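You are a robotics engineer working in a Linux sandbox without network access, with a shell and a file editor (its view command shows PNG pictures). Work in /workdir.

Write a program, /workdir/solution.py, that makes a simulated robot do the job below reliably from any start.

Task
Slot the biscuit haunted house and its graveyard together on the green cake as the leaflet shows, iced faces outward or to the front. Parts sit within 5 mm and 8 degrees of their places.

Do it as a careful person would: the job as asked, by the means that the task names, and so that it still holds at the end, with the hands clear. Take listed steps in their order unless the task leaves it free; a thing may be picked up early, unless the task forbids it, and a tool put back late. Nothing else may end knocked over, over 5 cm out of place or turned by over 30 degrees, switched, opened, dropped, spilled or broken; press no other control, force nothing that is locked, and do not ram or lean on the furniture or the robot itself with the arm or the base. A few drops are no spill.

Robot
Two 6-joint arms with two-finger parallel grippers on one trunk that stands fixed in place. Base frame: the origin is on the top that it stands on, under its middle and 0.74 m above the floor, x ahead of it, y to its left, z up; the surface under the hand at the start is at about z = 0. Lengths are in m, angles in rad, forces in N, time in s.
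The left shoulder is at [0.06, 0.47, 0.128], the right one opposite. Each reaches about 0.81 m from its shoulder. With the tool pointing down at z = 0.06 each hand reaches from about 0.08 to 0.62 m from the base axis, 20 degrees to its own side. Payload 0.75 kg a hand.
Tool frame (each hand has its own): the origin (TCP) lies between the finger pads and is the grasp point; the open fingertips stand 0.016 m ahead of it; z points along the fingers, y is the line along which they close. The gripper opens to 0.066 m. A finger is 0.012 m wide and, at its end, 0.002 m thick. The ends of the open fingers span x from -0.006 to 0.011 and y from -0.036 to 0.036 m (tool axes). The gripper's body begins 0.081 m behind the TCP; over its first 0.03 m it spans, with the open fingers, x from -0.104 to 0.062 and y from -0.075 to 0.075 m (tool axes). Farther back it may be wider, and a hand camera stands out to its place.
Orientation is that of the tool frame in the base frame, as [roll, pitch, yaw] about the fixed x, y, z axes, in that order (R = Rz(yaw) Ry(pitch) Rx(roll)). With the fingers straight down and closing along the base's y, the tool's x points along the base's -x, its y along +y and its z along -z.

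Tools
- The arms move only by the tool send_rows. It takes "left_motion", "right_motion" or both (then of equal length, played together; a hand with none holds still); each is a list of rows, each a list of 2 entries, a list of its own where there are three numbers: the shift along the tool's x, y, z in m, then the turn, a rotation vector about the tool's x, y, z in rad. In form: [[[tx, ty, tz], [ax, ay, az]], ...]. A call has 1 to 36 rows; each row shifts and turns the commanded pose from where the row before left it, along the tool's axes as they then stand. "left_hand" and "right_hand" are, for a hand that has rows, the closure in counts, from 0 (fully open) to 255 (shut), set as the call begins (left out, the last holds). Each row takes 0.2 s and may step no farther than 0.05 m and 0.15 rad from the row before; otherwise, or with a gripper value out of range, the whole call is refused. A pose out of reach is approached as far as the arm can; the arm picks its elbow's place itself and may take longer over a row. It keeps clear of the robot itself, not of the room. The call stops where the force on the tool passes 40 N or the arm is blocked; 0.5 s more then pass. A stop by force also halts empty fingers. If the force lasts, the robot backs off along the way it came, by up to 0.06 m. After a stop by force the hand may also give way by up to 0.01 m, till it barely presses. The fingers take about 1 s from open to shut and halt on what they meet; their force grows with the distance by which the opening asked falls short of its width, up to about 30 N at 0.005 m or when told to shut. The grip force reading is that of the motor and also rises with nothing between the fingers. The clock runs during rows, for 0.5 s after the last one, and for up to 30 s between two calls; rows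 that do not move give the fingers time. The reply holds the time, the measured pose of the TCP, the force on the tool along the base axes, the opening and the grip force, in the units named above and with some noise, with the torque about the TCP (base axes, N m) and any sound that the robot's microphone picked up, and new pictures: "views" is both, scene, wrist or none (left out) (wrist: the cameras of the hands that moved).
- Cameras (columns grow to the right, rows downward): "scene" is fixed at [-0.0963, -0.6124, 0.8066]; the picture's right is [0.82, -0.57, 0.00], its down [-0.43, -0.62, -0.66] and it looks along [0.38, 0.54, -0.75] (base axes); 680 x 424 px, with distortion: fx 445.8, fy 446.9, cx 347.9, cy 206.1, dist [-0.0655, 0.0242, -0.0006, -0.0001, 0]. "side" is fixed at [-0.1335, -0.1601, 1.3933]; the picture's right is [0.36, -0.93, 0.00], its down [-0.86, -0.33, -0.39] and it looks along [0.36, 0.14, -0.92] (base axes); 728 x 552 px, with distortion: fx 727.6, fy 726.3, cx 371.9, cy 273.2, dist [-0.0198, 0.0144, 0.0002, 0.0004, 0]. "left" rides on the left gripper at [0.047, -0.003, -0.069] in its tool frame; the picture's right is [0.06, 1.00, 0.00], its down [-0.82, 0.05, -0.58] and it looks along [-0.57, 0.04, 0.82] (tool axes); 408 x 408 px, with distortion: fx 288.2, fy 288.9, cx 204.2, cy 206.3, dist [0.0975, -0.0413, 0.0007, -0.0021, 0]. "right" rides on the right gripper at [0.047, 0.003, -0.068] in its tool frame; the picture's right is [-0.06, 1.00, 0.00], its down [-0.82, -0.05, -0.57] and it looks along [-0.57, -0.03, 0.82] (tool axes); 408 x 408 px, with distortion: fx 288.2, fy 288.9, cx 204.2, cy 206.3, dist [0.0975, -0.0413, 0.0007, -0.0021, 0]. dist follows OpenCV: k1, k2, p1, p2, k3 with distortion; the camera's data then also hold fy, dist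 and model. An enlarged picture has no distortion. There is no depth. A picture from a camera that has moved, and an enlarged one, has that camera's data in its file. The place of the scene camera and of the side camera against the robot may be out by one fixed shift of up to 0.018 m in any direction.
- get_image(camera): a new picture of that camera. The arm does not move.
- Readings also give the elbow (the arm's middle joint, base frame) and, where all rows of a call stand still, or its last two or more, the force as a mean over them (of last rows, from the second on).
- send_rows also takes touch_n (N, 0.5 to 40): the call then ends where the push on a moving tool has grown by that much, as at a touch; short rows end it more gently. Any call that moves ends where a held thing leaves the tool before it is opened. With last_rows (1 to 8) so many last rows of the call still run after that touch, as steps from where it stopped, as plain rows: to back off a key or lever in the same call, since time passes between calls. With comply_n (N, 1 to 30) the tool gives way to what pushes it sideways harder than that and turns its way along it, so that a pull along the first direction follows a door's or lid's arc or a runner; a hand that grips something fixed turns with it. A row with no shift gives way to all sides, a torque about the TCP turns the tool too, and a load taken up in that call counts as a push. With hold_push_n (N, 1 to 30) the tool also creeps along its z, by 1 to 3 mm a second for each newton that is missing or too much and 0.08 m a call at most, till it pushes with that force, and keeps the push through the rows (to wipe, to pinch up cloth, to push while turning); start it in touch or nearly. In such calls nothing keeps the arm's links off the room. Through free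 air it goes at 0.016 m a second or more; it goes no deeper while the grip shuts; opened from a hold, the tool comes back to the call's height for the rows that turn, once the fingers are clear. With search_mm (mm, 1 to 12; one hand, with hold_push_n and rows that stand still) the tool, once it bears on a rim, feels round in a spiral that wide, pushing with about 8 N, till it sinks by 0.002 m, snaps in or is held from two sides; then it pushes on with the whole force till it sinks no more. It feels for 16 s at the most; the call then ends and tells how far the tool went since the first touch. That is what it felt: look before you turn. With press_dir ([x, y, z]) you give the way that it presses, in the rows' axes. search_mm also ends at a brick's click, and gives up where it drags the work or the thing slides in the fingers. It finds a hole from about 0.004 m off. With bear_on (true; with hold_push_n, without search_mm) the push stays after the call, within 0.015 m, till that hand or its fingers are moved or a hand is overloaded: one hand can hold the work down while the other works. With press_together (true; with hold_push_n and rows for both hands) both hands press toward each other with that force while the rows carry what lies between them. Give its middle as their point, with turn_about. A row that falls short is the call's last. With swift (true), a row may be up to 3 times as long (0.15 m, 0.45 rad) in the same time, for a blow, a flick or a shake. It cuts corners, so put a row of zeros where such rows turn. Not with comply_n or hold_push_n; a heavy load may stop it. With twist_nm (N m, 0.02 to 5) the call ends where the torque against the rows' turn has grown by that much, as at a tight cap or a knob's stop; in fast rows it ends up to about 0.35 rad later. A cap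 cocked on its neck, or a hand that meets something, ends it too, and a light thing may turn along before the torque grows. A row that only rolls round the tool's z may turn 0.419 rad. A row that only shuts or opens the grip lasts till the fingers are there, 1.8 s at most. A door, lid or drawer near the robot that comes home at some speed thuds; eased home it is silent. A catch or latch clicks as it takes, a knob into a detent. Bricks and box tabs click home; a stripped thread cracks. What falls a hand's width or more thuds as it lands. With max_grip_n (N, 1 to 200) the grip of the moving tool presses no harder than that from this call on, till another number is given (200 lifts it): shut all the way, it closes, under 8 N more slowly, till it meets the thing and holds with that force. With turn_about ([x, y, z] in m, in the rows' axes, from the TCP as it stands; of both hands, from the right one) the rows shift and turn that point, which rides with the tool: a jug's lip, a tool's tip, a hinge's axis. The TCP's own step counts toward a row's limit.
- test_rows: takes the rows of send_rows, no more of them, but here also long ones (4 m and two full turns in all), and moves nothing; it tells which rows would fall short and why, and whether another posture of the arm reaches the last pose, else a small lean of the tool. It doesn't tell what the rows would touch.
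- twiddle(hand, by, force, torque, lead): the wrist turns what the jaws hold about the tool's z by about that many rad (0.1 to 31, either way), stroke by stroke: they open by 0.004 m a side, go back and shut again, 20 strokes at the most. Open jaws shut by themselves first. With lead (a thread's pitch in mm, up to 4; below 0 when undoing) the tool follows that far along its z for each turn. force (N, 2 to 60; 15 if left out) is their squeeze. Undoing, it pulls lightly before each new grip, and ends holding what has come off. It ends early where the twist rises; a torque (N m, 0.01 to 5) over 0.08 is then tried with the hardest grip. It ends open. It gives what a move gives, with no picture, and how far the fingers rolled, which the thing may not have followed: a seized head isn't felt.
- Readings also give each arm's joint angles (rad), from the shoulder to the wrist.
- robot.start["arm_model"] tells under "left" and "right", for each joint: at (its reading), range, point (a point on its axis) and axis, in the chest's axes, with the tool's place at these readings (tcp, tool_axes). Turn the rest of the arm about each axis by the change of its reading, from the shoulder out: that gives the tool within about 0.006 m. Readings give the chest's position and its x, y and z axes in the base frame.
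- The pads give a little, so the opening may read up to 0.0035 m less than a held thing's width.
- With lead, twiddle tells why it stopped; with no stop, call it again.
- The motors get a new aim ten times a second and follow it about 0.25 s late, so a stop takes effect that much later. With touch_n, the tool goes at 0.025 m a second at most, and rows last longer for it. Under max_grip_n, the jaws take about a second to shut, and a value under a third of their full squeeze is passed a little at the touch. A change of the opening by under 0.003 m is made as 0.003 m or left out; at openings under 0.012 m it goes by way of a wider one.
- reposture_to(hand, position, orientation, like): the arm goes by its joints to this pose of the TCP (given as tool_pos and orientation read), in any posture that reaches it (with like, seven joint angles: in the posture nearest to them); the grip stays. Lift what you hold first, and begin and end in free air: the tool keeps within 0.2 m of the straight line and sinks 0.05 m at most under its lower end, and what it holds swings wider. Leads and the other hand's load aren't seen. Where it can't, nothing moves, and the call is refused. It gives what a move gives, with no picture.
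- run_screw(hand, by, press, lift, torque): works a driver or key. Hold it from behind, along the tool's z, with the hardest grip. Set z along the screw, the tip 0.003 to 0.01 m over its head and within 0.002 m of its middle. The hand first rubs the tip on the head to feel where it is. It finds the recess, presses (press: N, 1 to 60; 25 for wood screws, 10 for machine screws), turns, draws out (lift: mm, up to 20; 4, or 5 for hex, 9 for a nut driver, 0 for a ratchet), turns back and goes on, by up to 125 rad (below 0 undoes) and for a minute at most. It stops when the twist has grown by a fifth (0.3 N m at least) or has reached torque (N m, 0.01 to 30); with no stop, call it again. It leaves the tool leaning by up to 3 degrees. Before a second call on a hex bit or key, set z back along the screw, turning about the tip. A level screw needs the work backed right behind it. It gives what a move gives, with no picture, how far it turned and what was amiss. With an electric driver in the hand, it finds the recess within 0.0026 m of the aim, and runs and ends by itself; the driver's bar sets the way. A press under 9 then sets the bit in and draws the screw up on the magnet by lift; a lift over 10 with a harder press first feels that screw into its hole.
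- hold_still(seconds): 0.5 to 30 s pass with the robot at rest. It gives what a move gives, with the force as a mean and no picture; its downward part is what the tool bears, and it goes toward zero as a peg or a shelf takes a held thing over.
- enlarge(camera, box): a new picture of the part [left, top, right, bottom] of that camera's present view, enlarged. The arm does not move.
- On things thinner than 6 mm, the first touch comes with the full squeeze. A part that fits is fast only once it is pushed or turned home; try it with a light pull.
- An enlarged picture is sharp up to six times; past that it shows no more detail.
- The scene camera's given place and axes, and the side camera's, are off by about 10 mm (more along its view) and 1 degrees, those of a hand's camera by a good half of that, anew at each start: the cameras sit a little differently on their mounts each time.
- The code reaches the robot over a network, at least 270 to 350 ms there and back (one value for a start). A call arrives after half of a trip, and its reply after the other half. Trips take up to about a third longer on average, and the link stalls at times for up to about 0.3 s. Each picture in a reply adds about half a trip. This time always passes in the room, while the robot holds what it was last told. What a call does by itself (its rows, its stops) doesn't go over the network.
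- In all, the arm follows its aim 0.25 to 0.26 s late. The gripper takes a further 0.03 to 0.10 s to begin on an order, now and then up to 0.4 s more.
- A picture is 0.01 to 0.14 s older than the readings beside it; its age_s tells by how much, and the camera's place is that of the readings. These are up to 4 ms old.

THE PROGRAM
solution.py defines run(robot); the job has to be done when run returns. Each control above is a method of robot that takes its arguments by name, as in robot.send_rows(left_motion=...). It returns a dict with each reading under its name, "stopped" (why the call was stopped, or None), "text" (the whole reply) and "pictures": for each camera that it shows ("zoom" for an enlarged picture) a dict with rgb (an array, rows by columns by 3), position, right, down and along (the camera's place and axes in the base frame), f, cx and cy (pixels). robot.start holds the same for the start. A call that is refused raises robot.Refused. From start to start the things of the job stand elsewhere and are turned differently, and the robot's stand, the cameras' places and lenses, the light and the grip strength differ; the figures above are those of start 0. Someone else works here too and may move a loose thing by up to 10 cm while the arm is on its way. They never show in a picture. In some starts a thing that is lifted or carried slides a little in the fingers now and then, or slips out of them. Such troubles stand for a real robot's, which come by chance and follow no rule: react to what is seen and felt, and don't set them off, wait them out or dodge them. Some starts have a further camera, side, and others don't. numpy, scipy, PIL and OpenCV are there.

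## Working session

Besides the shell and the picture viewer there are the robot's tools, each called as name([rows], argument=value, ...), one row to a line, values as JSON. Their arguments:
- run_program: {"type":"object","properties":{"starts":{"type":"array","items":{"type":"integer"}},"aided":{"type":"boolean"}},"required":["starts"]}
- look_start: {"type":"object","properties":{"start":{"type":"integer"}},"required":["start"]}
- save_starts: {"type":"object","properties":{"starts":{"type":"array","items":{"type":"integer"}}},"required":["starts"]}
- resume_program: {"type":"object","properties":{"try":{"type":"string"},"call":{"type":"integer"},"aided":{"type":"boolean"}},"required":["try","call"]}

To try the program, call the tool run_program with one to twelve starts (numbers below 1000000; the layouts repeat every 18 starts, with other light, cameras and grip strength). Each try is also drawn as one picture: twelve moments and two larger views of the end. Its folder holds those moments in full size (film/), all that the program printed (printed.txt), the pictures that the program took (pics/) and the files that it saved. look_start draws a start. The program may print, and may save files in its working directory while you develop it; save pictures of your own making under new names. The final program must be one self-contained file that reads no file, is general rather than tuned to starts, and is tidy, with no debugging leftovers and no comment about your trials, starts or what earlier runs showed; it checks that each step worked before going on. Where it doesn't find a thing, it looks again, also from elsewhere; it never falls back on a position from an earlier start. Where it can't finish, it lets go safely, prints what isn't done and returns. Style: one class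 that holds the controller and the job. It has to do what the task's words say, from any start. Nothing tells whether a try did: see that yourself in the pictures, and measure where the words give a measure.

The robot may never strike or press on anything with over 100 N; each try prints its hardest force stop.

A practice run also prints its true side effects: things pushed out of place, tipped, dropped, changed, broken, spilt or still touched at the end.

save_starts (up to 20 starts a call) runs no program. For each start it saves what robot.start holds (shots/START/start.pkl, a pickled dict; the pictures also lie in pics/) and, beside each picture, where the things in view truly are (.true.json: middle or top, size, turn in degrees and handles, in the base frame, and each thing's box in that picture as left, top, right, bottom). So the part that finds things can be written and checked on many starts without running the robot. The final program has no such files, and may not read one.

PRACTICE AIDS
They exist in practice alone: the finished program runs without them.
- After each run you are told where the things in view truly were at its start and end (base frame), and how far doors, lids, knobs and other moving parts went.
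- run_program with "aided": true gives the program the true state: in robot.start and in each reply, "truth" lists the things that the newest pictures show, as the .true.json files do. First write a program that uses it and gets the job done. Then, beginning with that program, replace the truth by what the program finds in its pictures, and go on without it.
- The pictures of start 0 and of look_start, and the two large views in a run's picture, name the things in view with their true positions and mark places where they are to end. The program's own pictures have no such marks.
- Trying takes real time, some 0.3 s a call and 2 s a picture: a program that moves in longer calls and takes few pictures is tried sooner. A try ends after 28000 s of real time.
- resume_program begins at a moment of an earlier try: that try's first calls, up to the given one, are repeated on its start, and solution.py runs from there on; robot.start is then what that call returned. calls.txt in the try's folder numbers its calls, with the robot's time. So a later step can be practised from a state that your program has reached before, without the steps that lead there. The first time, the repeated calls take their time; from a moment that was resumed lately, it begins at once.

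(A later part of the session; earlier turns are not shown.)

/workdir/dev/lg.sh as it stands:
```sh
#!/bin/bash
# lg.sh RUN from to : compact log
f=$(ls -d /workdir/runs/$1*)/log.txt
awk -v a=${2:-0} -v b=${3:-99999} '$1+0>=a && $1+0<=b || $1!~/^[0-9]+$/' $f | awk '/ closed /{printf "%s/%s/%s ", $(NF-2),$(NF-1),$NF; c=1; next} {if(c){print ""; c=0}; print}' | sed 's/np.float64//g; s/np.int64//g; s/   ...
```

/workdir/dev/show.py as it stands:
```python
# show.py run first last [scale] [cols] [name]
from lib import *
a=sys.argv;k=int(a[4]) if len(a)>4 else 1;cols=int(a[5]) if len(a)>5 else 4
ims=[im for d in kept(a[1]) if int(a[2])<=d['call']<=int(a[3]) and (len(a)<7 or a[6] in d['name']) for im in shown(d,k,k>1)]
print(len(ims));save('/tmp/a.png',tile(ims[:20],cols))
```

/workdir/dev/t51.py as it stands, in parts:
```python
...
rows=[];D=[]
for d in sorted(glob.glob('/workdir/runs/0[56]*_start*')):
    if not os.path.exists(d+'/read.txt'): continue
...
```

run_program(starts=[18008,36009,54010,72011,90012,108013,126014,144000,162001,180017,198003,216002])

```text
start 18008: the program ran to its end; ended at 2788 s after 1204 calls; force stops 0; side effects: none; picture: runs/064_start18008/film.png
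truly, at the start (base frame, m): gingerbread house front middle [0.442, 0.475, 0.078], turned -93.0 degrees; gingerbread side wall middle [0.295, 0.544, 0.047], turned -93.0 degrees; gingerbread side wall middle [0.289, 0.42, 0.047], turned -93.0 degrees; split tree biscuit middle [0.37, 0.538, 0.057], turned -93.0 degrees; pointed tree biscuit middle [0.364, 0.418, 0.055], turned -93.0 degrees; ghost biscuit middle [0.218, 0.393, 0.041], turned -93.0 degrees; gravestone biscuit middle [0.227, 0.581, 0.035], turned -93.0 degrees; gravestone biscuit middle [0.224, 0.519, 0.035], turned -93.0 degrees; gravestone biscuit middle [0.221, 0.457, 0.035], turned -93.0 degrees; plain gingerbread gable middle [0.382, -0.164, 0.078], turned -76.0 degrees; bat biscuit middle [0.222, -0.205, 0.041], turned -76.0 degrees; roof biscuit middle [0.275, -0.192, 0.053], turned -76.0 degrees; roof biscuit middle [0.329, -0.178, 0.053], turned -76.0 degrees; sugar pumpkin middle [0.241, -0.376, 0.018], turned 147.0 degrees; fence biscuit middle [0.148, -0.137, 0.032], turned -76.0 degrees; fence biscuit middle [0.171, -0.227, 0.032], turned -76.0 degrees
truly, at the end (base frame, m): gingerbread house front middle [0.329, 0.195, 0.078], turned -90.0 degrees; gingerbread side wall middle [0.38, 0.147, 0.047], turned 0.0 degrees; gingerbread side wall middle [0.38, 0.243, 0.047], turned 180.0 degrees; split tree biscuit middle [0.392, 0.05, 0.057], turned -90.0 degrees; pointed tree biscuit middle [0.392, 0.05, 0.071], turned 0.0 degrees; ghost biscuit middle [0.288, 0.249, 0.041], turned -90.0 degrees; gravestone biscuit middle [0.31, 0.028, 0.035], turned -90.0 degrees; gravestone biscuit middle [0.31, 0.088, 0.035], turned -90.0 degrees; gravestone biscuit middle [0.258, 0.055, 0.035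], turned -90.0 degrees; plain gingerbread gable middle [0.43, 0.195, 0.078], turned -90.0 degrees; bat biscuit middle [0.38, 0.194, 0.161], turned 0.0 degrees; roof biscuit middle [0.38, 0.155, 0.116], turned 0.0 degrees; roof biscuit middle [0.379, 0.234, 0.116], turned -180.0 degrees; sugar pumpkin middle [0.286, 0.145, 0.029], turned 13.0 degrees; fence biscuit middle [0.246, 0.257, 0.032], turned -90.0 degrees; fence biscuit middle [0.246, 0.132, 0.032], turned -90.0 degrees
side wall: it does not go in
ghost: it does not go in
fence: it does not go in
The house and its graveyard are built.
calls 1204 pics 195 robot s 2340 all s 2497 cpu 139

start 36009: the program ran to its end; ended at 3094 s after 1363 calls; force stops 0; side effects: none; picture: runs/064_start36009/film.png
truly, at the start (base frame, m): gingerbread house front middle [0.449, 0.362, 0.078], turned -92.0 degrees; gingerbread side wall middle [0.3, 0.428, 0.047], turned -92.0 degrees; gingerbread side wall middle [0.297, 0.305, 0.047], turned -92.0 degrees; split tree biscuit middle [0.375, 0.424, 0.057], turned -92.0 degrees; pointed tree biscuit middle [0.372, 0.304, 0.055], turned -92.0 degrees; ghost biscuit middle [0.226, 0.276, 0.041], turned -92.0 degrees; gravestone biscuit middle [0.231, 0.464, 0.035], turned -92.0 degrees; gravestone biscuit middle [0.23, 0.402, 0.035], turned -92.0 degrees; gravestone biscuit middle [0.228, 0.34, 0.035], turned -92.0 degrees; plain gingerbread gable middle [0.402, -0.39, 0.078], turned -112.0 degrees; bat biscuit middle [0.249, -0.328, 0.041], turned -112.0 degrees; roof biscuit middle [0.3, -0.349, 0.053], turned -112.0 degrees; roof biscuit middle [0.351, -0.37, 0.053], turned -112.0 degrees; sugar pumpkin middle [0.164, -0.022, 0.023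], turned -71.0 degrees; fence biscuit middle [0.23, -0.229, 0.032], turned -112.0 degrees; fence biscuit middle [0.195, -0.315, 0.032], turned -112.0 degrees
truly, at the end (base frame, m): gingerbread house front middle [0.33, 0.045, 0.078], turned -90.0 degrees; gingerbread side wall middle [0.38, -0.003, 0.047], turned 0.0 degrees; gingerbread side wall middle [0.38, 0.093, 0.047], turned -180.0 degrees; split tree biscuit middle [0.392, -0.099, 0.057], turned -90.0 degrees; pointed tree biscuit middle [0.392, -0.099, 0.071], turned 1.0 degrees; ghost biscuit middle [0.288, 0.1, 0.041], turned -90.0 degrees; gravestone biscuit middle [0.31, -0.122, 0.035], turned -90.0 degrees; gravestone biscuit middle [0.258, -0.095, 0.035], turned -90.0 degrees; gravestone biscuit middle [0.31, -0.062, 0.035], turned -90.0 degrees; plain gingerbread gable middle [0.43, 0.045, 0.078], turned -90.0 degrees; bat biscuit middle [0.38, 0.045, 0.161], turned 0.0 degrees; roof biscuit middle [0.379, 0.084, 0.116], turned -180.0 degrees; roof biscuit middle [0.38, 0.005, 0.116], turned 0.0 degrees; sugar pumpkin middle [0.285, -0.005, 0.029], turned 46.0 degrees; fence biscuit middle [0.246, -0.018, 0.032], turned -90.0 degrees; fence biscuit middle [0.246, 0.108, 0.032], turned -90.0 degrees
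plain gable: it does not go in
gravestone: it does not go in
fence: it does not go in
fence: it has shifted in the fingers
The house and its graveyard are built.
calls 1363 pics 213 robot s 2622 all s 2806 cpu 165

start 54010: the program ran to its end; ended at 2826 s after 1226 calls; force stops 0; side effects: none; picture: runs/064_start54010/film.png
truly, at the start (base frame, m): gingerbread house front middle [0.43, 0.385, 0.078], turned -81.0 degrees; gingerbread side wall middle [0.272, 0.422, 0.047], turned -81.0 degrees; gingerbread side wall middle [0.291, 0.3, 0.047], turned -81.0 degrees; split tree biscuit middle [0.346, 0.432, 0.057], turned -81.0 degrees; pointed tree biscuit middle [0.365, 0.314, 0.055], turned -81.0 degrees; ghost biscuit middle [0.227, 0.259, 0.041], turned -81.0 degrees; gravestone biscuit middle [0.197, 0.445, 0.035], turned -81.0 degrees; gravestone biscuit middle [0.207, 0.384, 0.035], turned -81.0 degrees; gravestone biscuit middle [0.217, 0.322, 0.035], turned -81.0 degrees; plain gingerbread gable middle [0.474, -0.35, 0.078], turned -87.0 degrees; bat biscuit middle [0.309, -0.359, 0.041], turned -87.0 degrees; roof biscuit middle [0.364, -0.356, 0.053], turned -87.0 degrees; roof biscuit middle [0.419, -0.353, 0.053], turned -87.0 degrees; sugar pumpkin middle [0.097, -0.108, 0.023], turned -31.0 degrees; fence biscuit middle [0.249, -0.277, 0.032], turned -87.0 degrees; fence biscuit middle [0.255, -0.37, 0.032], turned -87.0 degrees
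truly, at the end (base frame, m): gingerbread house front middle [0.28, 0.045, 0.078], turned -90.0 degrees; gingerbread side wall middle [0.33, 0.093, 0.047], turned 180.0 degrees; gingerbread side wall middle [0.33, -0.003, 0.047], turned 0.0 degrees; split tree biscuit middle [0.342, -0.1, 0.057], turned -90.0 degrees; pointed tree biscuit middle [0.342, -0.099, 0.071], turned -180.0 degrees; ghost biscuit middle [0.238, 0.1, 0.041], turned -91.0 degrees; gravestone biscuit middle [0.26, -0.062, 0.035], turned -90.0 degrees; gravestone biscuit middle [0.26, -0.122, 0.035], turned -89.0 degrees; gravestone biscuit middle [0.208, -0.095, 0.035], turned -90.0 degrees; plain gingerbread gable middle [0.38, 0.045, 0.078], turned -90.0 degrees; bat biscuit middle [0.33, 0.045, 0.161], turned 0.0 degrees; roof biscuit middle [0.33, 0.005, 0.116], turned 0.0 degrees; roof biscuit middle [0.329, 0.084, 0.116], turned 180.0 degrees; sugar pumpkin middle [0.236, -0.005, 0.029], turned -70.0 degrees; fence biscuit middle [0.25, -0.277, 0.032], turned -87.0 degrees; fence biscuit middle [0.168, -0.007, 0.02], turned -138.0 degrees
split tree: it does not go in
gravestone: it has shifted in the fingers
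fence: it has slipped out of the fingers
fence: it is nowhere to be seen
Not in place: fence, fence
calls 1226 pics 198 robot s 2300 all s 2461 cpu 136

start 72011: the program ran to its end; ended at 2640 s after 1224 calls; force stops 0; side effects: none; picture: runs/064_start72011/film.png
truly, at the start (base frame, m): gingerbread house front middle [0.44, 0.385, 0.078], turned -88.0 degrees; gingerbread side wall middle [0.288, 0.441, 0.047], turned -88.0 degrees; gingerbread side wall middle [0.293, 0.317, 0.047], turned -88.0 degrees; split tree biscuit middle [0.363, 0.442, 0.057], turned -88.0 degrees; pointed tree biscuit middle [0.368, 0.322, 0.055], turned -88.0 degrees; ghost biscuit middle [0.224, 0.284, 0.041], turned -88.0 degrees; gravestone biscuit middle [0.217, 0.472, 0.035], turned -88.0 degrees; gravestone biscuit middle [0.219, 0.41, 0.035], turned -88.0 degrees; gravestone biscuit middle [0.222, 0.348, 0.035], turned -88.0 degrees; plain gingerbread gable middle [0.443, -0.261, 0.078], turned -93.0 degrees; bat biscuit middle [0.278, -0.254, 0.041], turned -93.0 degrees; roof biscuit middle [0.333, -0.256, 0.053], turned -93.0 degrees; roof biscuit middle [0.388, -0.259, 0.053], turned -93.0 degrees; sugar pumpkin middle [0.081, -0.192, 0.023], turned -121.0 degrees; fence biscuit middle [0.227, -0.167, 0.032], turned -93.0 degrees; fence biscuit middle [0.222, -0.26, 0.032], turned -93.0 degrees
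truly, at the end (base frame, m): gingerbread house front middle [0.329, 0.095, 0.078], turned -90.0 degrees; gingerbread side wall middle [0.38, 0.047, 0.047], turned 0.0 degrees; gingerbread side wall middle [0.38, 0.143, 0.047], turned -180.0 degrees; split tree biscuit middle [0.392, -0.05, 0.057], turned -90.0 degrees; pointed tree biscuit middle [0.392, -0.05, 0.071], turned 0.0 degrees; ghost biscuit middle [0.288, 0.15, 0.041], turned -90.0 degrees; gravestone biscuit middle [0.31, -0.012, 0.035], turned -90.0 degrees; gravestone biscuit middle [0.258, -0.045, 0.035], turned -90.0 degrees; gravestone biscuit middle [0.31, -0.072, 0.035], turned -90.0 degrees; plain gingerbread gable middle [0.43, 0.095, 0.078], turned -90.0 degrees; bat biscuit middle [0.38, 0.094, 0.161], turned 0.0 degrees; roof biscuit middle [0.379, 0.055, 0.116], turned 0.0 degrees; roof biscuit middle [0.379, 0.134, 0.116], turned -180.0 degrees; sugar pumpkin middle [0.286, 0.045, 0.029], turned 82.0 degrees; fence biscuit middle [0.246, 0.158, 0.032], turned -90.0 degrees; fence biscuit middle [0.246, 0.032, 0.032], turned -91.0 degrees
side wall: it does not go in
roof: it does not go in
split tree: it does not go in
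ghost: it does not go in
fence: it does not go in
The house and its graveyard are built.
calls 1224 pics 202 robot s 2227 all s 2373 cpu 123

start 90012: the program ran to its end; ended at 2549 s after 1124 calls; force stops 0; side effects: none; picture: runs/064_start90012/film.png
truly, at the start (base frame, m): gingerbread house front middle [0.411, 0.385, 0.078], turned -96.0 degrees; gingerbread side wall middle [0.269, 0.463, 0.047], turned -96.0 degrees; gingerbread side wall middle [0.255, 0.34, 0.047], turned -96.0 degrees; split tree biscuit middle [0.344, 0.453, 0.057], turned -96.0 degrees; pointed tree biscuit middle [0.33, 0.334, 0.055], turned -96.0 degrees; ghost biscuit middle [0.182, 0.318, 0.041], turned -96.0 degrees; gravestone biscuit middle [0.204, 0.505, 0.035], turned -96.0 degrees; gravestone biscuit middle [0.197, 0.444, 0.035], turned -96.0 degrees; gravestone biscuit middle [0.19, 0.382, 0.035], turned -96.0 degrees; plain gingerbread gable middle [0.431, -0.3, 0.078], turned -82.0 degrees; bat biscuit middle [0.268, -0.324, 0.041], turned -82.0 degrees; roof biscuit middle [0.322, -0.316, 0.053], turned -82.0 degrees; roof biscuit middle [0.376, -0.308, 0.053], turned -82.0 degrees; sugar pumpkin middle [0.05, -0.143, 0.023], turned 106.0 degrees; fence biscuit middle [0.201, -0.248, 0.032], turned -82.0 degrees; fence biscuit middle [0.214, -0.34, 0.032], turned -82.0 degrees
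truly, at the end (base frame, m): gingerbread house front middle [0.33, 0.095, 0.078], turned -90.0 degrees; gingerbread side wall middle [0.38, 0.047, 0.047], turned 0.0 degrees; gingerbread side wall middle [0.38, 0.143, 0.047], turned -180.0 degrees; split tree biscuit middle [0.392, -0.05, 0.057], turned -90.0 degrees; pointed tree biscuit middle [0.392, -0.05, 0.071], turned -179.0 degrees; ghost biscuit middle [0.288, 0.15, 0.041], turned -89.0 degrees; gravestone biscuit middle [0.31, -0.012, 0.035], turned -90.0 degrees; gravestone biscuit middle [0.31, -0.072, 0.035], turned -90.0 degrees; gravestone biscuit middle [0.258, -0.045, 0.035], turned -92.0 degrees; plain gingerbread gable middle [0.43, 0.095, 0.078], turned -90.0 degrees; bat biscuit middle [0.379, 0.095, 0.161], turned 0.0 degrees; roof biscuit middle [0.38, 0.134, 0.116], turned -180.0 degrees; roof biscuit middle [0.38, 0.056, 0.116], turned 0.0 degrees; sugar pumpkin middle [0.286, 0.045, 0.029], turned -177.0 degrees; fence biscuit middle [0.246, 0.158, 0.032], turned -90.0 degrees; fence biscuit middle [0.246, 0.032, 0.032], turned -91.0 degrees
side wall: it does not go in
The house and its graveyard are built.
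calls 1124 pics 176 robot s 2118 all s 2260 cpu 118

start 108013: the program ran to its end; ended at 2379 s after 1076 calls; force stops 0; side effects: none; picture: runs/064_start108013/film.png
truly, at the start (base frame, m): gingerbread house front middle [0.435, 0.523, 0.078], turned -83.0 degrees; gingerbread side wall middle [0.278, 0.566, 0.047], turned -83.0 degrees; gingerbread side wall middle [0.294, 0.443, 0.047], turned -83.0 degrees; split tree biscuit middle [0.353, 0.573, 0.057], turned -83.0 degrees; pointed tree biscuit middle [0.368, 0.454, 0.055], turned -83.0 degrees; ghost biscuit middle [0.228, 0.405, 0.041], turned -83.0 degrees; gravestone biscuit middle [0.205, 0.591, 0.035], turned -83.0 degrees; gravestone biscuit middle [0.212, 0.53, 0.035], turned -83.0 degrees; gravestone biscuit middle [0.22, 0.468, 0.035], turned -83.0 degrees; plain gingerbread gable middle [0.45, -0.17, 0.078], turned -90.0 degrees; bat biscuit middle [0.285, -0.17, 0.041], turned -90.0 degrees; roof biscuit middle [0.34, -0.17, 0.053], turned -90.0 degrees; roof biscuit middle [0.395, -0.17, 0.053], turned -90.0 degrees; sugar pumpkin middle [0.332, -0.349, 0.023], turned -36.0 degrees; fence biscuit middle [0.23, -0.085, 0.032], turned -90.0 degrees; fence biscuit middle [0.23, -0.178, 0.032], turned -90.0 degrees
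truly, at the end (base frame, m): gingerbread house front middle [0.33, 0.195, 0.078], turned -90.0 degrees; gingerbread side wall middle [0.38, 0.243, 0.047], turned -180.0 degrees; gingerbread side wall middle [0.38, 0.147, 0.047], turned 0.0 degrees; split tree biscuit middle [0.392, 0.05, 0.057], turned -90.0 degrees; pointed tree biscuit middle [0.392, 0.05, 0.071], turned 180.0 degrees; ghost biscuit middle [0.288, 0.25, 0.041], turned -90.0 degrees; gravestone biscuit middle [0.258, 0.055, 0.035], turned -90.0 degrees; gravestone biscuit middle [0.31, 0.088, 0.035], turned -90.0 degrees; gravestone biscuit middle [0.31, 0.028, 0.035], turned -90.0 degrees; plain gingerbread gable middle [0.43, 0.195, 0.078], turned -90.0 degrees; bat biscuit middle [0.38, 0.194, 0.161], turned 0.0 degrees; roof biscuit middle [0.379, 0.155, 0.116], turned 0.0 degrees; roof biscuit middle [0.38, 0.234, 0.116], turned -180.0 degrees; sugar pumpkin middle [0.286, 0.145, 0.029], turned 46.0 degrees; fence biscuit middle [0.246, 0.258, 0.032], turned -90.0 degrees; fence biscuit middle [0.246, 0.132, 0.032], turned -90.0 degrees
ghost: it does not go in
fence: it does not go in
The house and its graveyard are built.
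calls 1076 pics 180 robot s 2042 all s 2207 cpu 133

start 126014: the program ran to its end; ended at 2755 s after 1213 calls; force stops 0; side effects: none; picture: runs/064_start126014/film.png
truly, at the start (base frame, m): gingerbread house front middle [0.424, 0.461, 0.078], turned -89.0 degrees; gingerbread side wall middle [0.273, 0.521, 0.047], turned -89.0 degrees; gingerbread side wall middle [0.275, 0.397, 0.047], turned -89.0 degrees; split tree biscuit middle [0.348, 0.52, 0.057], turned -89.0 degrees; pointed tree biscuit middle [0.35, 0.4, 0.055], turned -89.0 degrees; ghost biscuit middle [0.205, 0.366, 0.041], turned -89.0 degrees; gravestone biscuit middle [0.203, 0.554, 0.035], turned -89.0 degrees; gravestone biscuit middle [0.203, 0.492, 0.035], turned -89.0 degrees; gravestone biscuit middle [0.204, 0.43, 0.035], turned -89.0 degrees; plain gingerbread gable middle [0.388, -0.229, 0.078], turned -91.0 degrees; bat biscuit middle [0.223, -0.226, 0.041], turned -91.0 degrees; roof biscuit middle [0.278, -0.227, 0.053], turned -91.0 degrees; roof biscuit middle [0.333, -0.228, 0.053], turned -91.0 degrees; sugar pumpkin middle [0.553, -0.242, 0.023], turned -162.0 degrees; fence biscuit middle [0.17, -0.139, 0.032], turned -91.0 degrees; fence biscuit middle [0.168, -0.232, 0.032], turned -91.0 degrees
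truly, at the end (base frame, m): gingerbread house front middle [0.279, 0.145, 0.078], turned -90.0 degrees; gingerbread side wall middle [0.33, 0.097, 0.047], turned 0.0 degrees; gingerbread side wall middle [0.33, 0.193, 0.047], turned 180.0 degrees; split tree biscuit middle [0.342, 0.0, 0.057], turned -90.0 degrees; pointed tree biscuit middle [0.342, 0.0, 0.071], turned 179.0 degrees; ghost biscuit middle [0.238, 0.2, 0.041], turned -90.0 degrees; gravestone biscuit middle [0.26, -0.022, 0.035], turned -90.0 degrees; gravestone biscuit middle [0.26, 0.038, 0.035], turned -90.0 degrees; gravestone biscuit middle [0.208, 0.005, 0.035], turned -90.0 degrees; plain gingerbread gable middle [0.38, 0.145, 0.078], turned -90.0 degrees; bat biscuit middle [0.33, 0.144, 0.161], turned 0.0 degrees; roof biscuit middle [0.329, 0.105, 0.116], turned 0.0 degrees; roof biscuit middle [0.329, 0.184, 0.116], turned 180.0 degrees; sugar pumpkin middle [0.236, 0.095, 0.029], turned 127.0 degrees; fence biscuit middle [0.196, 0.208, 0.032], turned -90.0 degrees; fence biscuit middle [0.196, 0.082, 0.032], turned -91.0 degrees
bat: it has slipped out of the fingers
fence: it does not go in
The house and its graveyard are built.
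calls 1213 pics 180 robot s 2259 all s 2452 cpu 163

start 144000: the program ran to its end; ended at 2720 s after 1254 calls; force stops 0; side effects: none; picture: runs/064_start144000/film.png
truly, at the start (base frame, m): gingerbread house front middle [0.432, 0.345, 0.078], turned -91.0 degrees; gingerbread side wall middle [0.283, 0.41, 0.047], turned -91.0 degrees; gingerbread side wall middle [0.281, 0.286, 0.047], turned -91.0 degrees; split tree biscuit middle [0.358, 0.406, 0.057], turned -91.0 degrees; pointed tree biscuit middle [0.356, 0.286, 0.055], turned -91.0 degrees; ghost biscuit middle [0.21, 0.257, 0.041], turned -91.0 degrees; gravestone biscuit middle [0.214, 0.445, 0.035], turned -91.0 degrees; gravestone biscuit middle [0.213, 0.383, 0.035], turned -91.0 degrees; gravestone biscuit middle [0.212, 0.321, 0.035], turned -91.0 degrees; plain gingerbread gable middle [0.45, -0.32, 0.078], turned -90.0 degrees; bat biscuit middle [0.285, -0.32, 0.041], turned -90.0 degrees; roof biscuit middle [0.34, -0.32, 0.053], turned -90.0 degrees; roof biscuit middle [0.395, -0.32, 0.053], turned -90.0 degrees; sugar pumpkin middle [0.304, -0.503, 0.023], turned -19.0 degrees; fence biscuit middle [0.23, -0.235, 0.032], turned -90.0 degrees; fence biscuit middle [0.23, -0.328, 0.032], turned -90.0 degrees
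truly, at the end (base frame, m): gingerbread house front middle [0.329, 0.045, 0.078], turned -90.0 degrees; gingerbread side wall middle [0.38, 0.093, 0.047], turned -180.0 degrees; gingerbread side wall middle [0.38, -0.003, 0.047], turned 1.0 degrees; split tree biscuit middle [0.392, -0.099, 0.057], turned -90.0 degrees; pointed tree biscuit middle [0.392, -0.099, 0.071], turned -179.0 degrees; ghost biscuit middle [0.288, 0.1, 0.041], turned -89.0 degrees; gravestone biscuit middle [0.258, -0.095, 0.035], turned -89.0 degrees; gravestone biscuit middle [0.31, -0.122, 0.035], turned -89.0 degrees; gravestone biscuit middle [0.31, -0.062, 0.035], turned -90.0 degrees; plain gingerbread gable middle [0.43, 0.045, 0.078], turned -90.0 degrees; bat biscuit middle [0.38, 0.045, 0.161], turned 180.0 degrees; roof biscuit middle [0.379, 0.084, 0.116], turned 180.0 degrees; roof biscuit middle [0.38, 0.006, 0.116], turned 0.0 degrees; sugar pumpkin middle [0.286, -0.005, 0.029], turned 41.0 degrees; fence biscuit middle [0.246, 0.108, 0.032], turned -90.0 degrees; fence biscuit middle [0.246, -0.018, 0.032], turned -90.0 degrees
side wall: it does not go in
roof: it does not go in
gravestone: it does not go in
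The house and its graveyard are built.
calls 1254 pics 191 robot s 2236 all s 2390 cpu 126

start 162001: the program ran to its end; ended at 2350 s after 1056 calls; force stops 0; side effects: none; picture: runs/064_start162001/film.png
truly, at the start (base frame, m): gingerbread house front middle [0.427, 0.37, 0.078], turned -98.0 degrees; gingerbread side wall middle [0.287, 0.453, 0.047], turned -98.0 degrees; gingerbread side wall middle [0.269, 0.33, 0.047], turned -98.0 degrees; split tree biscuit middle [0.361, 0.44, 0.057], turned -98.0 degrees; pointed tree biscuit middle [0.344, 0.322, 0.055], turned -98.0 degrees; ghost biscuit middle [0.196, 0.311, 0.041], turned -98.0 degrees; gravestone biscuit middle [0.223, 0.497, 0.035], turned -98.0 degrees; gravestone biscuit middle [0.214, 0.436, 0.035], turned -98.0 degrees; gravestone biscuit middle [0.205, 0.374, 0.035], turned -98.0 degrees; plain gingerbread gable middle [0.514, -0.307, 0.078], turned -91.0 degrees; bat biscuit middle [0.349, -0.305, 0.041], turned -91.0 degrees; roof biscuit middle [0.404, -0.306, 0.053], turned -91.0 degrees; roof biscuit middle [0.459, -0.306, 0.053], turned -91.0 degrees; sugar pumpkin middle [0.179, -0.164, 0.023], turned -27.0 degrees; fence biscuit middle [0.295, -0.22, 0.032], turned -91.0 degrees; fence biscuit middle [0.294, -0.313, 0.032], turned -91.0 degrees
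truly, at the end (base frame, m): gingerbread house front middle [0.33, 0.095, 0.078], turned -90.0 degrees; gingerbread side wall middle [0.38, 0.047, 0.047], turned 0.0 degrees; gingerbread side wall middle [0.38, 0.143, 0.047], turned -180.0 degrees; split tree biscuit middle [0.392, -0.05, 0.057], turned -90.0 degrees; pointed tree biscuit middle [0.392, -0.051, 0.071], turned 0.0 degrees; ghost biscuit middle [0.288, 0.15, 0.041], turned -90.0 degrees; gravestone biscuit middle [0.31, -0.012, 0.035], turned -90.0 degrees; gravestone biscuit middle [0.258, -0.045, 0.035], turned -89.0 degrees; gravestone biscuit middle [0.31, -0.072, 0.035], turned -90.0 degrees; plain gingerbread gable middle [0.43, 0.095, 0.078], turned -90.0 degrees; bat biscuit middle [0.38, 0.094, 0.161], turned 180.0 degrees; roof biscuit middle [0.38, 0.055, 0.116], turned 0.0 degrees; roof biscuit middle [0.379, 0.134, 0.116], turned 180.0 degrees; sugar pumpkin middle [0.286, 0.045, 0.029], turned -46.0 degrees; fence biscuit middle [0.246, 0.158, 0.032], turned -90.0 degrees; fence biscuit middle [0.246, 0.032, 0.032], turned -90.0 degrees
pumpkin: it does not go in
fence: it does not go in
The house and its graveyard are built.
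calls 1056 pics 180 robot s 1964 all s 2093 cpu 109

start 180017: the program ran to its end; ended at 2539 s after 1140 calls; force stops 0; side effects: none; picture: runs/064_start180017/film.png
truly, at the start (base frame, m): gingerbread house front middle [0.47, 0.365, 0.078], turned -87.0 degrees; gingerbread side wall middle [0.317, 0.42, 0.047], turned -87.0 degrees; gingerbread side wall middle [0.323, 0.296, 0.047], turned -87.0 degrees; split tree biscuit middle [0.392, 0.421, 0.057], turned -87.0 degrees; pointed tree biscuit middle [0.398, 0.302, 0.055], turned -87.0 degrees; ghost biscuit middle [0.255, 0.263, 0.041], turned -87.0 degrees; gravestone biscuit middle [0.245, 0.45, 0.035], turned -87.0 degrees; gravestone biscuit middle [0.248, 0.388, 0.035], turned -87.0 degrees; gravestone biscuit middle [0.251, 0.326, 0.035], turned -87.0 degrees; plain gingerbread gable middle [0.437, -0.376, 0.078], turned -95.0 degrees; bat biscuit middle [0.272, -0.361, 0.041], turned -95.0 degrees; roof biscuit middle [0.327, -0.366, 0.053], turned -95.0 degrees; roof biscuit middle [0.382, -0.371, 0.053], turned -95.0 degrees; sugar pumpkin middle [0.133, -0.326, 0.023], turned 157.0 degrees; fence biscuit middle [0.225, -0.271, 0.032], turned -95.0 degrees; fence biscuit middle [0.217, -0.364, 0.032], turned -95.0 degrees
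truly, at the end (base frame, m): gingerbread house front middle [0.28, 0.045, 0.078], turned -90.0 degrees; gingerbread side wall middle [0.33, -0.003, 0.047], turned 0.0 degrees; split tree biscuit middle [0.342, -0.1, 0.057], turned -90.0 degrees; pointed tree biscuit middle [0.342, -0.1, 0.071], turned 0.0 degrees; ghost biscuit middle [0.238, 0.1, 0.041], turned -90.0 degrees; gravestone biscuit middle [0.26, -0.062, 0.035], turned -90.0 degrees; gravestone biscuit middle [0.26, -0.122, 0.035], turned -89.0 degrees; gravestone biscuit middle [0.208, -0.095, 0.035], turned -90.0 degrees; plain gingerbread gable middle [0.38, 0.045, 0.078], turned -90.0 degrees; bat biscuit middle [0.33, 0.045, 0.161], turned -180.0 degrees; roof biscuit middle [0.33, 0.084, 0.116], turned -180.0 degrees; roof biscuit middle [0.33, 0.006, 0.116], turned 0.0 degrees; sugar pumpkin middle [0.236, -0.004, 0.029], turned -101.0 degrees; fence biscuit middle [0.196, 0.108, 0.032], turned -90.0 degrees; fence biscuit middle [0.196, -0.018, 0.032], turned -90.0 degrees; slotted biscuit board middle [0.36, 0.36, 0.011], turned -87.0 degrees
side wall: it does not go in
The house and its graveyard are built.
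calls 1140 pics 183 robot s 2157 all s 2302 cpu 128

start 198003: the program ran to its end; ended at 2318 s after 1067 calls; force stops 0; side effects: none; picture: runs/064_start198003/film.png
truly, at the start (base frame, m): gingerbread house front middle [0.394, 0.355, 0.078], turned -104.0 degrees; gingerbread side wall middle [0.264, 0.452, 0.047], turned -104.0 degrees; gingerbread side wall middle [0.233, 0.332, 0.047], turned -104.0 degrees; split tree biscuit middle [0.336, 0.431, 0.057], turned -104.0 degrees; pointed tree biscuit middle [0.307, 0.315, 0.055], turned -104.0 degrees; ghost biscuit middle [0.158, 0.32, 0.041], turned -104.0 degrees; gravestone biscuit middle [0.204, 0.502, 0.035], turned -104.0 degrees; gravestone biscuit middle [0.189, 0.442, 0.035], turned -104.0 degrees; gravestone biscuit middle [0.174, 0.382, 0.035], turned -104.0 degrees; plain gingerbread gable middle [0.472, -0.3, 0.078], turned -87.0 degrees; bat biscuit middle [0.307, -0.308, 0.041], turned -87.0 degrees; roof biscuit middle [0.362, -0.305, 0.053], turned -87.0 degrees; roof biscuit middle [0.417, -0.303, 0.053], turned -87.0 degrees; sugar pumpkin middle [0.016, -0.194, 0.023], turned -13.0 degrees; fence biscuit middle [0.248, -0.226, 0.032], turned -87.0 degrees; fence biscuit middle [0.253, -0.319, 0.032], turned -87.0 degrees
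truly, at the end (base frame, m): gingerbread house front middle [0.329, 0.095, 0.078], turned -90.0 degrees; gingerbread side wall middle [0.38, 0.143, 0.047], turned -180.0 degrees; gingerbread side wall middle [0.38, 0.047, 0.047], turned 0.0 degrees; split tree biscuit middle [0.392, -0.05, 0.057], turned -90.0 degrees; pointed tree biscuit middle [0.392, -0.049, 0.071], turned 0.0 degrees; ghost biscuit middle [0.288, 0.15, 0.041], turned -90.0 degrees; gravestone biscuit middle [0.258, -0.045, 0.035], turned -90.0 degrees; gravestone biscuit middle [0.31, -0.012, 0.035], turned -90.0 degrees; gravestone biscuit middle [0.31, -0.072, 0.035], turned -90.0 degrees; plain gingerbread gable middle [0.43, 0.095, 0.078], turned -90.0 degrees; bat biscuit middle [0.38, 0.094, 0.161], turned 0.0 degrees; roof biscuit middle [0.379, 0.056, 0.116], turned 0.0 degrees; roof biscuit middle [0.38, 0.134, 0.116], turned -180.0 degrees; sugar pumpkin middle [0.286, 0.045, 0.029], turned 144.0 degrees; fence biscuit middle [0.245, 0.158, 0.032], turned -90.0 degrees; fence biscuit middle [0.246, 0.032, 0.032], turned -91.0 degrees
fence: it does not go in
The house and its graveyard are built.
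calls 1067 pics 178 robot s 1971 all s 2123 cpu 132

start 216002: the program ran to its end; ended at 2606 s after 1159 calls; force stops 0; side effects: none; picture: runs/064_start216002/film.png
truly, at the start (base frame, m): gingerbread house front middle [0.415, 0.51, 0.078], turned -95.0 degrees; gingerbread side wall middle [0.271, 0.585, 0.047], turned -95.0 degrees; gingerbread side wall middle [0.26, 0.461, 0.047], turned -95.0 degrees; split tree biscuit middle [0.346, 0.576, 0.057], turned -95.0 degrees; pointed tree biscuit middle [0.335, 0.457, 0.055], turned -95.0 degrees; ghost biscuit middle [0.188, 0.438, 0.041], turned -95.0 degrees; gravestone biscuit middle [0.205, 0.625, 0.035], turned -95.0 degrees; gravestone biscuit middle [0.199, 0.563, 0.035], turned -95.0 degrees; gravestone biscuit middle [0.193, 0.502, 0.035], turned -95.0 degrees; plain gingerbread gable middle [0.341, -0.196, 0.078], turned -87.0 degrees; bat biscuit middle [0.177, -0.204, 0.041], turned -87.0 degrees; roof biscuit middle [0.231, -0.201, 0.053], turned -87.0 degrees; roof biscuit middle [0.286, -0.199, 0.053], turned -87.0 degrees; sugar pumpkin middle [0.552, -0.148, 0.023], turned 56.0 degrees; fence biscuit middle [0.118, -0.121, 0.032], turned -87.0 degrees; fence biscuit middle [0.122, -0.214, 0.032], turned -87.0 degrees
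truly, at the end (base frame, m): gingerbread house front middle [0.279, 0.195, 0.078], turned -90.0 degrees; gingerbread side wall middle [0.329, 0.147, 0.047], turned 0.0 degrees; gingerbread side wall middle [0.329, 0.243, 0.047], turned -180.0 degrees; split tree biscuit middle [0.342, 0.05, 0.057], turned -90.0 degrees; pointed tree biscuit middle [0.341, 0.051, 0.071], turned 180.0 degrees; ghost biscuit middle [0.238, 0.25, 0.041], turned -90.0 degrees; gravestone biscuit middle [0.208, 0.055, 0.035], turned -90.0 degrees; gravestone biscuit middle [0.26, 0.028, 0.035], turned -90.0 degrees; gravestone biscuit middle [0.26, 0.088, 0.035], turned -90.0 degrees; plain gingerbread gable middle [0.379, 0.195, 0.078], turned -90.0 degrees; bat biscuit middle [0.329, 0.195, 0.161], turned 0.0 degrees; roof biscuit middle [0.329, 0.156, 0.116], turned 0.0 degrees; roof biscuit middle [0.329, 0.234, 0.116], turned -180.0 degrees; sugar pumpkin middle [0.236, 0.145, 0.029], turned -9.0 degrees; fence biscuit middle [0.196, 0.258, 0.032], turned -90.0 degrees; fence biscuit middle [0.196, 0.132, 0.032], turned -90.0 degrees
side wall: it does not go in
ghost: it does not go in
The house and its graveyard are built.
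calls 1159 pics 195 robot s 2241 all s 2385 cpu 115
```

```bash
cd /workdir/dev; ./lg.sh 064_start54010 0 9999 | grep -B32 -A6 -m1 "TROUBLE fence" | cut -c1-200; echo; ./lg.sh 064_start126014 0 9999 | grep -B25 -A12 -m1 "TROUBLE bat" | cut -c1-200; grep "PLACED side" ../runs/064_start180017/log.txt
```

```text
1084 settled left 0 [ 0.2 0.48 -0.15 2.31 1.11 -0.15]
1085 true up right 0.95 99 [-0.32 -0.1 -0.28 -0.05 -0.14 -0.28]
1085 fit ghost [(0.78)] 69 [ 0.56 0.01 0.16 -0.04 0.09 0.03]
1085 grip 4.4 [ 0.14 -1.91 -0.58]
1085 found [-0.37 -0.06 0.1 -1.43 -0.74 -1.32]
1088 true up right 0.93 104 [-0.24 -0.29 -0.33 -0.07 -0.28 -0.75]
1088 fit ghost [(0.91)] 91 [-0.28 -0.04 -0.07 -0.16 -0.9 -0.13]
1088 PLACED ghost 0.913 [-0.28 -0.04 -0.07 -0.16 -0.9 -0.13]
1088 ===== fence
1088 choose [[10.1, 10.1], [1.5, 1.7]]
1088 plan fence 10.329 right handover [ 0.02 29.61 0. ] [-0.36 -0.93 0. ]
1095 phase 1 10.267 True
1095 travel right [[171, 54, 196], [251, -397, 94]]
1099 rack right 0.54 85 [ 0.68 0.02 0. 0. 0. -0.51]
1099 fit fence [(0.52), (0.52)] 68 [-0.04 0.05 0.16 -0.26 0.13 0.01]
1099 settled right 0 [ -0.05 1.22 0.21 3.75 -12.91 -0.97]
1103 settled right 2 [-0.79 -0.31 0.28 3.57 -1.76 0.35]
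1104 run-up 10.3
fence/5.7/4.0 
1109 lifted 5.7 4.5
1109 travel right [[327, -257, 153], [153, -13, 143]]
1112 vantage left 3.461 0.202 1 -35
1112 vantage left 4.255 0.166 8 -92
1112 travel left [[222, 132, 124], [182, 72, 158]]
1116 travel left [[154, 277, 78], [80, 73, 153]]
1121 fit fence [(0.64), (0.64)] 200 [-0.33 -0.31 0.01 -0.53 -0.19 -0.54]
1121 grip 4.3 [-0.31 -0.53 -0.54]
1127 phase 1 10.267 True
1127 travel left [[208, 94, 164], [176, 18, 205]]
1131 settled left 1 [-0.54 -0.26 0.48 -2.16 -1.51 1.82]
1132 settled left 0 [ 0.95 -0.57 -0.67 1.52 0.93 -1.37]
1133 run-up 10.3
1138 TROUBLE fence it has slipped out of the fingers
1143 TROUBLE fence it has slipped out of the fingers
1148 TROUBLE fence it has slipped out of the fingers
1152 travel right [[350, -360, 260]]
1155 vantage left 2.693 0.174 41 1
1155 vantage left 3.424 0.178 60 -157
1155 travel left [[219, 135, 117]]

414 true up right 0.89 63 [ 0.27 -0.14 0.48 -0.34 -0.13 0.61]
414 fit side wall [(0.75)] 127 [ 0.22 0.19 0. -0.64 0.19 -0.08]
414 grip 3.1 [ 1.01 -1.68 1.11]
414 found [-0.28 12.38 -1.87 22.34 3.51 -7.55]
417 settled left 1 [-0.35 -0.31 0.07 -1.62 3.1 0.07]
418 true up right 0.89 52 [ 0.16 0.06 0.39 -0.47 -0.12 -0.17]
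418 fit side wall [(0.86)] 118 [-0.39 0.26 0.13 -0.87 0.83 -0.07]
418 grip 3.3 [ 1.27 -2.54 1.07]
418 found [ -0.29 1.25 -1.37 16.54 -1.22 -14.82]
422 true up right 0.88 54 [ 0.41 0.18 0.13 -0.58 0.15 -0.26]
422 fit side wall [(0.89)] 140 [ 0.03 -0.27 -0.46 -1.07 0.63 -0.13]
422 PLACED side wall 0.89 [ 0.03 -0.27 -0.46 -1.07 0.63 -0.13]
422 ===== bat
422 plan bat 2.984 left [-2.24 52.16 0. ] [ 0.69 -0.72 0. ]
433 phase 3 10.267 True
433 travel right [[350, -360, 260]]
436 travel left [[229, -178, 114]]
439 rack right 0.75 154 [-0.94 0.57 0. 0. 0. -7.15]
439 fit bat [(0.74)] 69 [-0.04 0.05 -0.37 0.2 0.15 0.02]
440 settled left 1 [ 0.32 -1. 1.35 2.94 0.06 4.65]
446 settled left 4 [ 0.02 -0.55 -0.71 -1.19 -4. 0.84]
447 run-up 10.1
bat/5.7/3.9 
451 TEXT ['stopped in row 7 (left hand): the held thing left the tool; the commanded pose is now the measured one']
451 stop left stopped in row 7 (left hand): the held thing left the tool; [(4.4, 0.1), (65.5, 0.0)]
458 TROUBLE bat it has slipped out of the fingers
458 plan bat 2.633 left [-3.78 54.71 0. ] [ 0.73 -0.69 0. ]
461 phase 0 10.362 True
461 travel left [[228, -175, 113]]
463 rack right 0.83 181 [ 0.39 -0.09 0. 0. 0. 0.24]
463 fit bat [(0.77)] 66 [-0.02 0.02 1.05 -0.74 0.2 0.03]
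464 settled left 1 [-0.54 0.02 0.93 2.34 -3.26 -3.88]
469 settled left 3 [-0.56 -0.12 -1.05 6.57 0.4 1.51]
470 run-up 10.4
bat/6.0/3.7 
475 lifted 6.0 3.8
475 travel left [[227, -203, 195], [325, 143, 247]]
477 vantage right 8.127 0.227 38 95
329 PLACED side wall 0.905 [ 0.12 -0.09  0.19 -0.19  0.32 -0.06]
458 PLACED side wall 0.943 [-0.04 -0.6  -0.35 -1.84 -0.04 -0.  ]
```

```bash
cd /workdir/dev; sed -i "s#0\[56\]\*_start#064_start#" t51.py; python t51.py | head -7; grep -h "leant\|thud" ../runs/064_*/log.txt | cut -c1-200 | head
```

```text
156 lateral (outward +) -0.15892224348633502 0.9818534779852106 2.772713152911142 up 20.040285754435466 1.9903140289495271
dq mean [  0.   -42.92 -35.98   5.93  67.85 -13.75] [ 0.   20.19  9.71 21.94 19.97 43.93]
err mean [-0.19  0.41 -0.16 -0.07 -0.37 -0.02] std [2.9  4.56 5.03 3.55 3.36 5.56]
err*sign [ 0.29 -0.41  0.16  0.04 -0.4   0.65] [1.97 4.56 5.03 3.55 3.36 5.53]
lat contrib mean [-0.   -0.04 -0.18 -0.03  0.1  -0.01] std [0.39 0.42 1.07 0.42 0.59 0.16]
1 -1 last -1 18 -3.5 3.5
1 -1 last 1 138 0.9 4.4
```

```bash
cd /workdir/dev; awk '$1>=1120 && $1<=1153' ../runs/064_start54010/read.txt | cut -c1-200; grep -n "^113[0-9]" ../runs/064_start54010/log.txt | cut -c1-250; awk '$1>=445 && $1<=460' ../runs/064_start126014/read.txt | cut -c1-200; python show.py 064_start54010 1121 1175 1 4
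```

```text
1120 l 1 - 65.9/0.1 5.7/4.3 1.946 0.066 2.456 -2.023 1.087 -2.524 [-3.7, -5.1, -2.7]
1122 l 1 199 14.1/0.1 5.7/4.8 1.946 0.065 2.457 -2.019 1.087 -2.525 [-0.3, -3.6, -1.0]
1123 l 1 184 18.1/0.0 5.7/4.1 1.946 0.065 2.457 -2.019 1.087 -2.524 [-1.1, -3.8, -2.2]
1124 l 1 0 65.5/0.0 5.7/4.6 1.946 0.065 2.457 -2.014 1.087 -2.531 [-0.4, -2.1, -2.7]
1125 l 1 199 14.3/0.0 5.7/4.5 1.946 0.065 2.457 -2.014 1.087 -2.531 [0.5, -1.8, -1.0]
1126 l 1 184 18.2/0.0 5.7/4.0 1.946 0.065 2.457 -2.014 1.087 -2.531 [0.8, -1.1, -0.9]
1127 l 1 172 21.3/0.0 5.7/4.3 1.948 0.065 2.457 -2.012 1.087 -2.531 [1.3, -1.7, -1.1]
1129 l 36 - 21.3/0.0 5.7/4.6 1.377 0.178 1.592 -0.283 1.283 -1.395 [-3.6, 14.8, -5.1]
1130 l 13 - 21.3/0.1 5.7/4.4 1.232 0.246 1.368 0.208 1.325 -0.99 [-1.5, 7.1, -5.0]
1131 l 4 - 21.3/0.1 5.7/4.5 1.232 0.246 1.351 0.206 1.333 -0.99 [0.2, 3.0, -0.5]
1132 l 7 - 21.3/0.0 5.7/4.0 1.251 0.274 1.41 0.208 1.243 -0.995 [0.0, -0.6, -0.9]
1133 l 1 215 10.3/0.0 5.7/4.6 1.251 0.272 1.41 0.209 1.243 -0.997 [-1.6, -0.4, -0.4]
1134 l 1 232 6.7/0.0 6.3/0.2 1.25 0.272 1.41 0.211 1.243 -0.997 [-1.0, -0.5, 0.0]
1139 l 1 170 21.7/0.0 6.3/0.1 1.25 0.272 1.41 0.211 1.244 -0.998 [-1.3, -0.9, 0.3]
1144 l 7 - 21.7/0.1 6.3/0.0 1.234 0.25 1.361 0.204 1.325 -0.986 [2.9, -5.4, 0.0]
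860:1131 settled left 1 [-0.54 -0.26  0.48 -2.16 -1.51  1.82]
861:1132 settled left 0 [ 0.95 -0.57 -0.67  1.52  0.93 -1.37]
862:1133 run-up 10.3
863:1138 TROUBLE fence it has slipped out of the fingers
445 l 4 - 21.3/0.1 65.5/0.1 1.279 0.972 0.702 0.269 0.794 -0.464 [-5.1, 16.1, -4.1]
446 l 4 - 21.3/0.0 65.5/0.0 1.279 0.969 0.717 0.281 0.778 -0.468 [6.3, -18.4, 0.8]
447 l 1 215 10.1/0.0 65.5/0.0 1.279 0.97 0.716 0.281 0.785 -0.468 [-2.7, 9.7, -3.7]
448 l 1 233 5.7/4.5 65.5/0.1 1.279 0.97 0.716 0.281 0.785 -0.468 [-0.2, 1.6, -0.2]
449 l 2 - 5.7/3.9 65.5/0.1 1.279 0.969 0.716 0.281 0.785 -0.468 [-0.5, 4.4, 1.0]
451 l 10 - 4.4/0.1 65.5/0.0 1.281 0.958 0.654 0.255 0.848 -0.435 [-5.7, 20.0, -3.4]
456 l 1 201 14.3/0.1 65.5/0.0 1.281 0.958 0.651 0.257 0.848 -0.436 [-1.1, 0.8, -0.4]
458 l 11 - 14.3/0.0 65.5/0.0 1.255 0.7 0.97 0.304 0.771 -0.499 [1.6, -3.3, -2.1]
459 l 1 199 14.3/0.1 65.5/0.0 1.257 0.698 0.972 0.302 0.771 -0.499 [2.9, -7.6, 0.7]
460 l 1 184 18.5/0.2 65.5/0.1 1.257 0.698 0.97 0.3 0.771 -0.497 [0.1, 0.4, 0.5]
10
```

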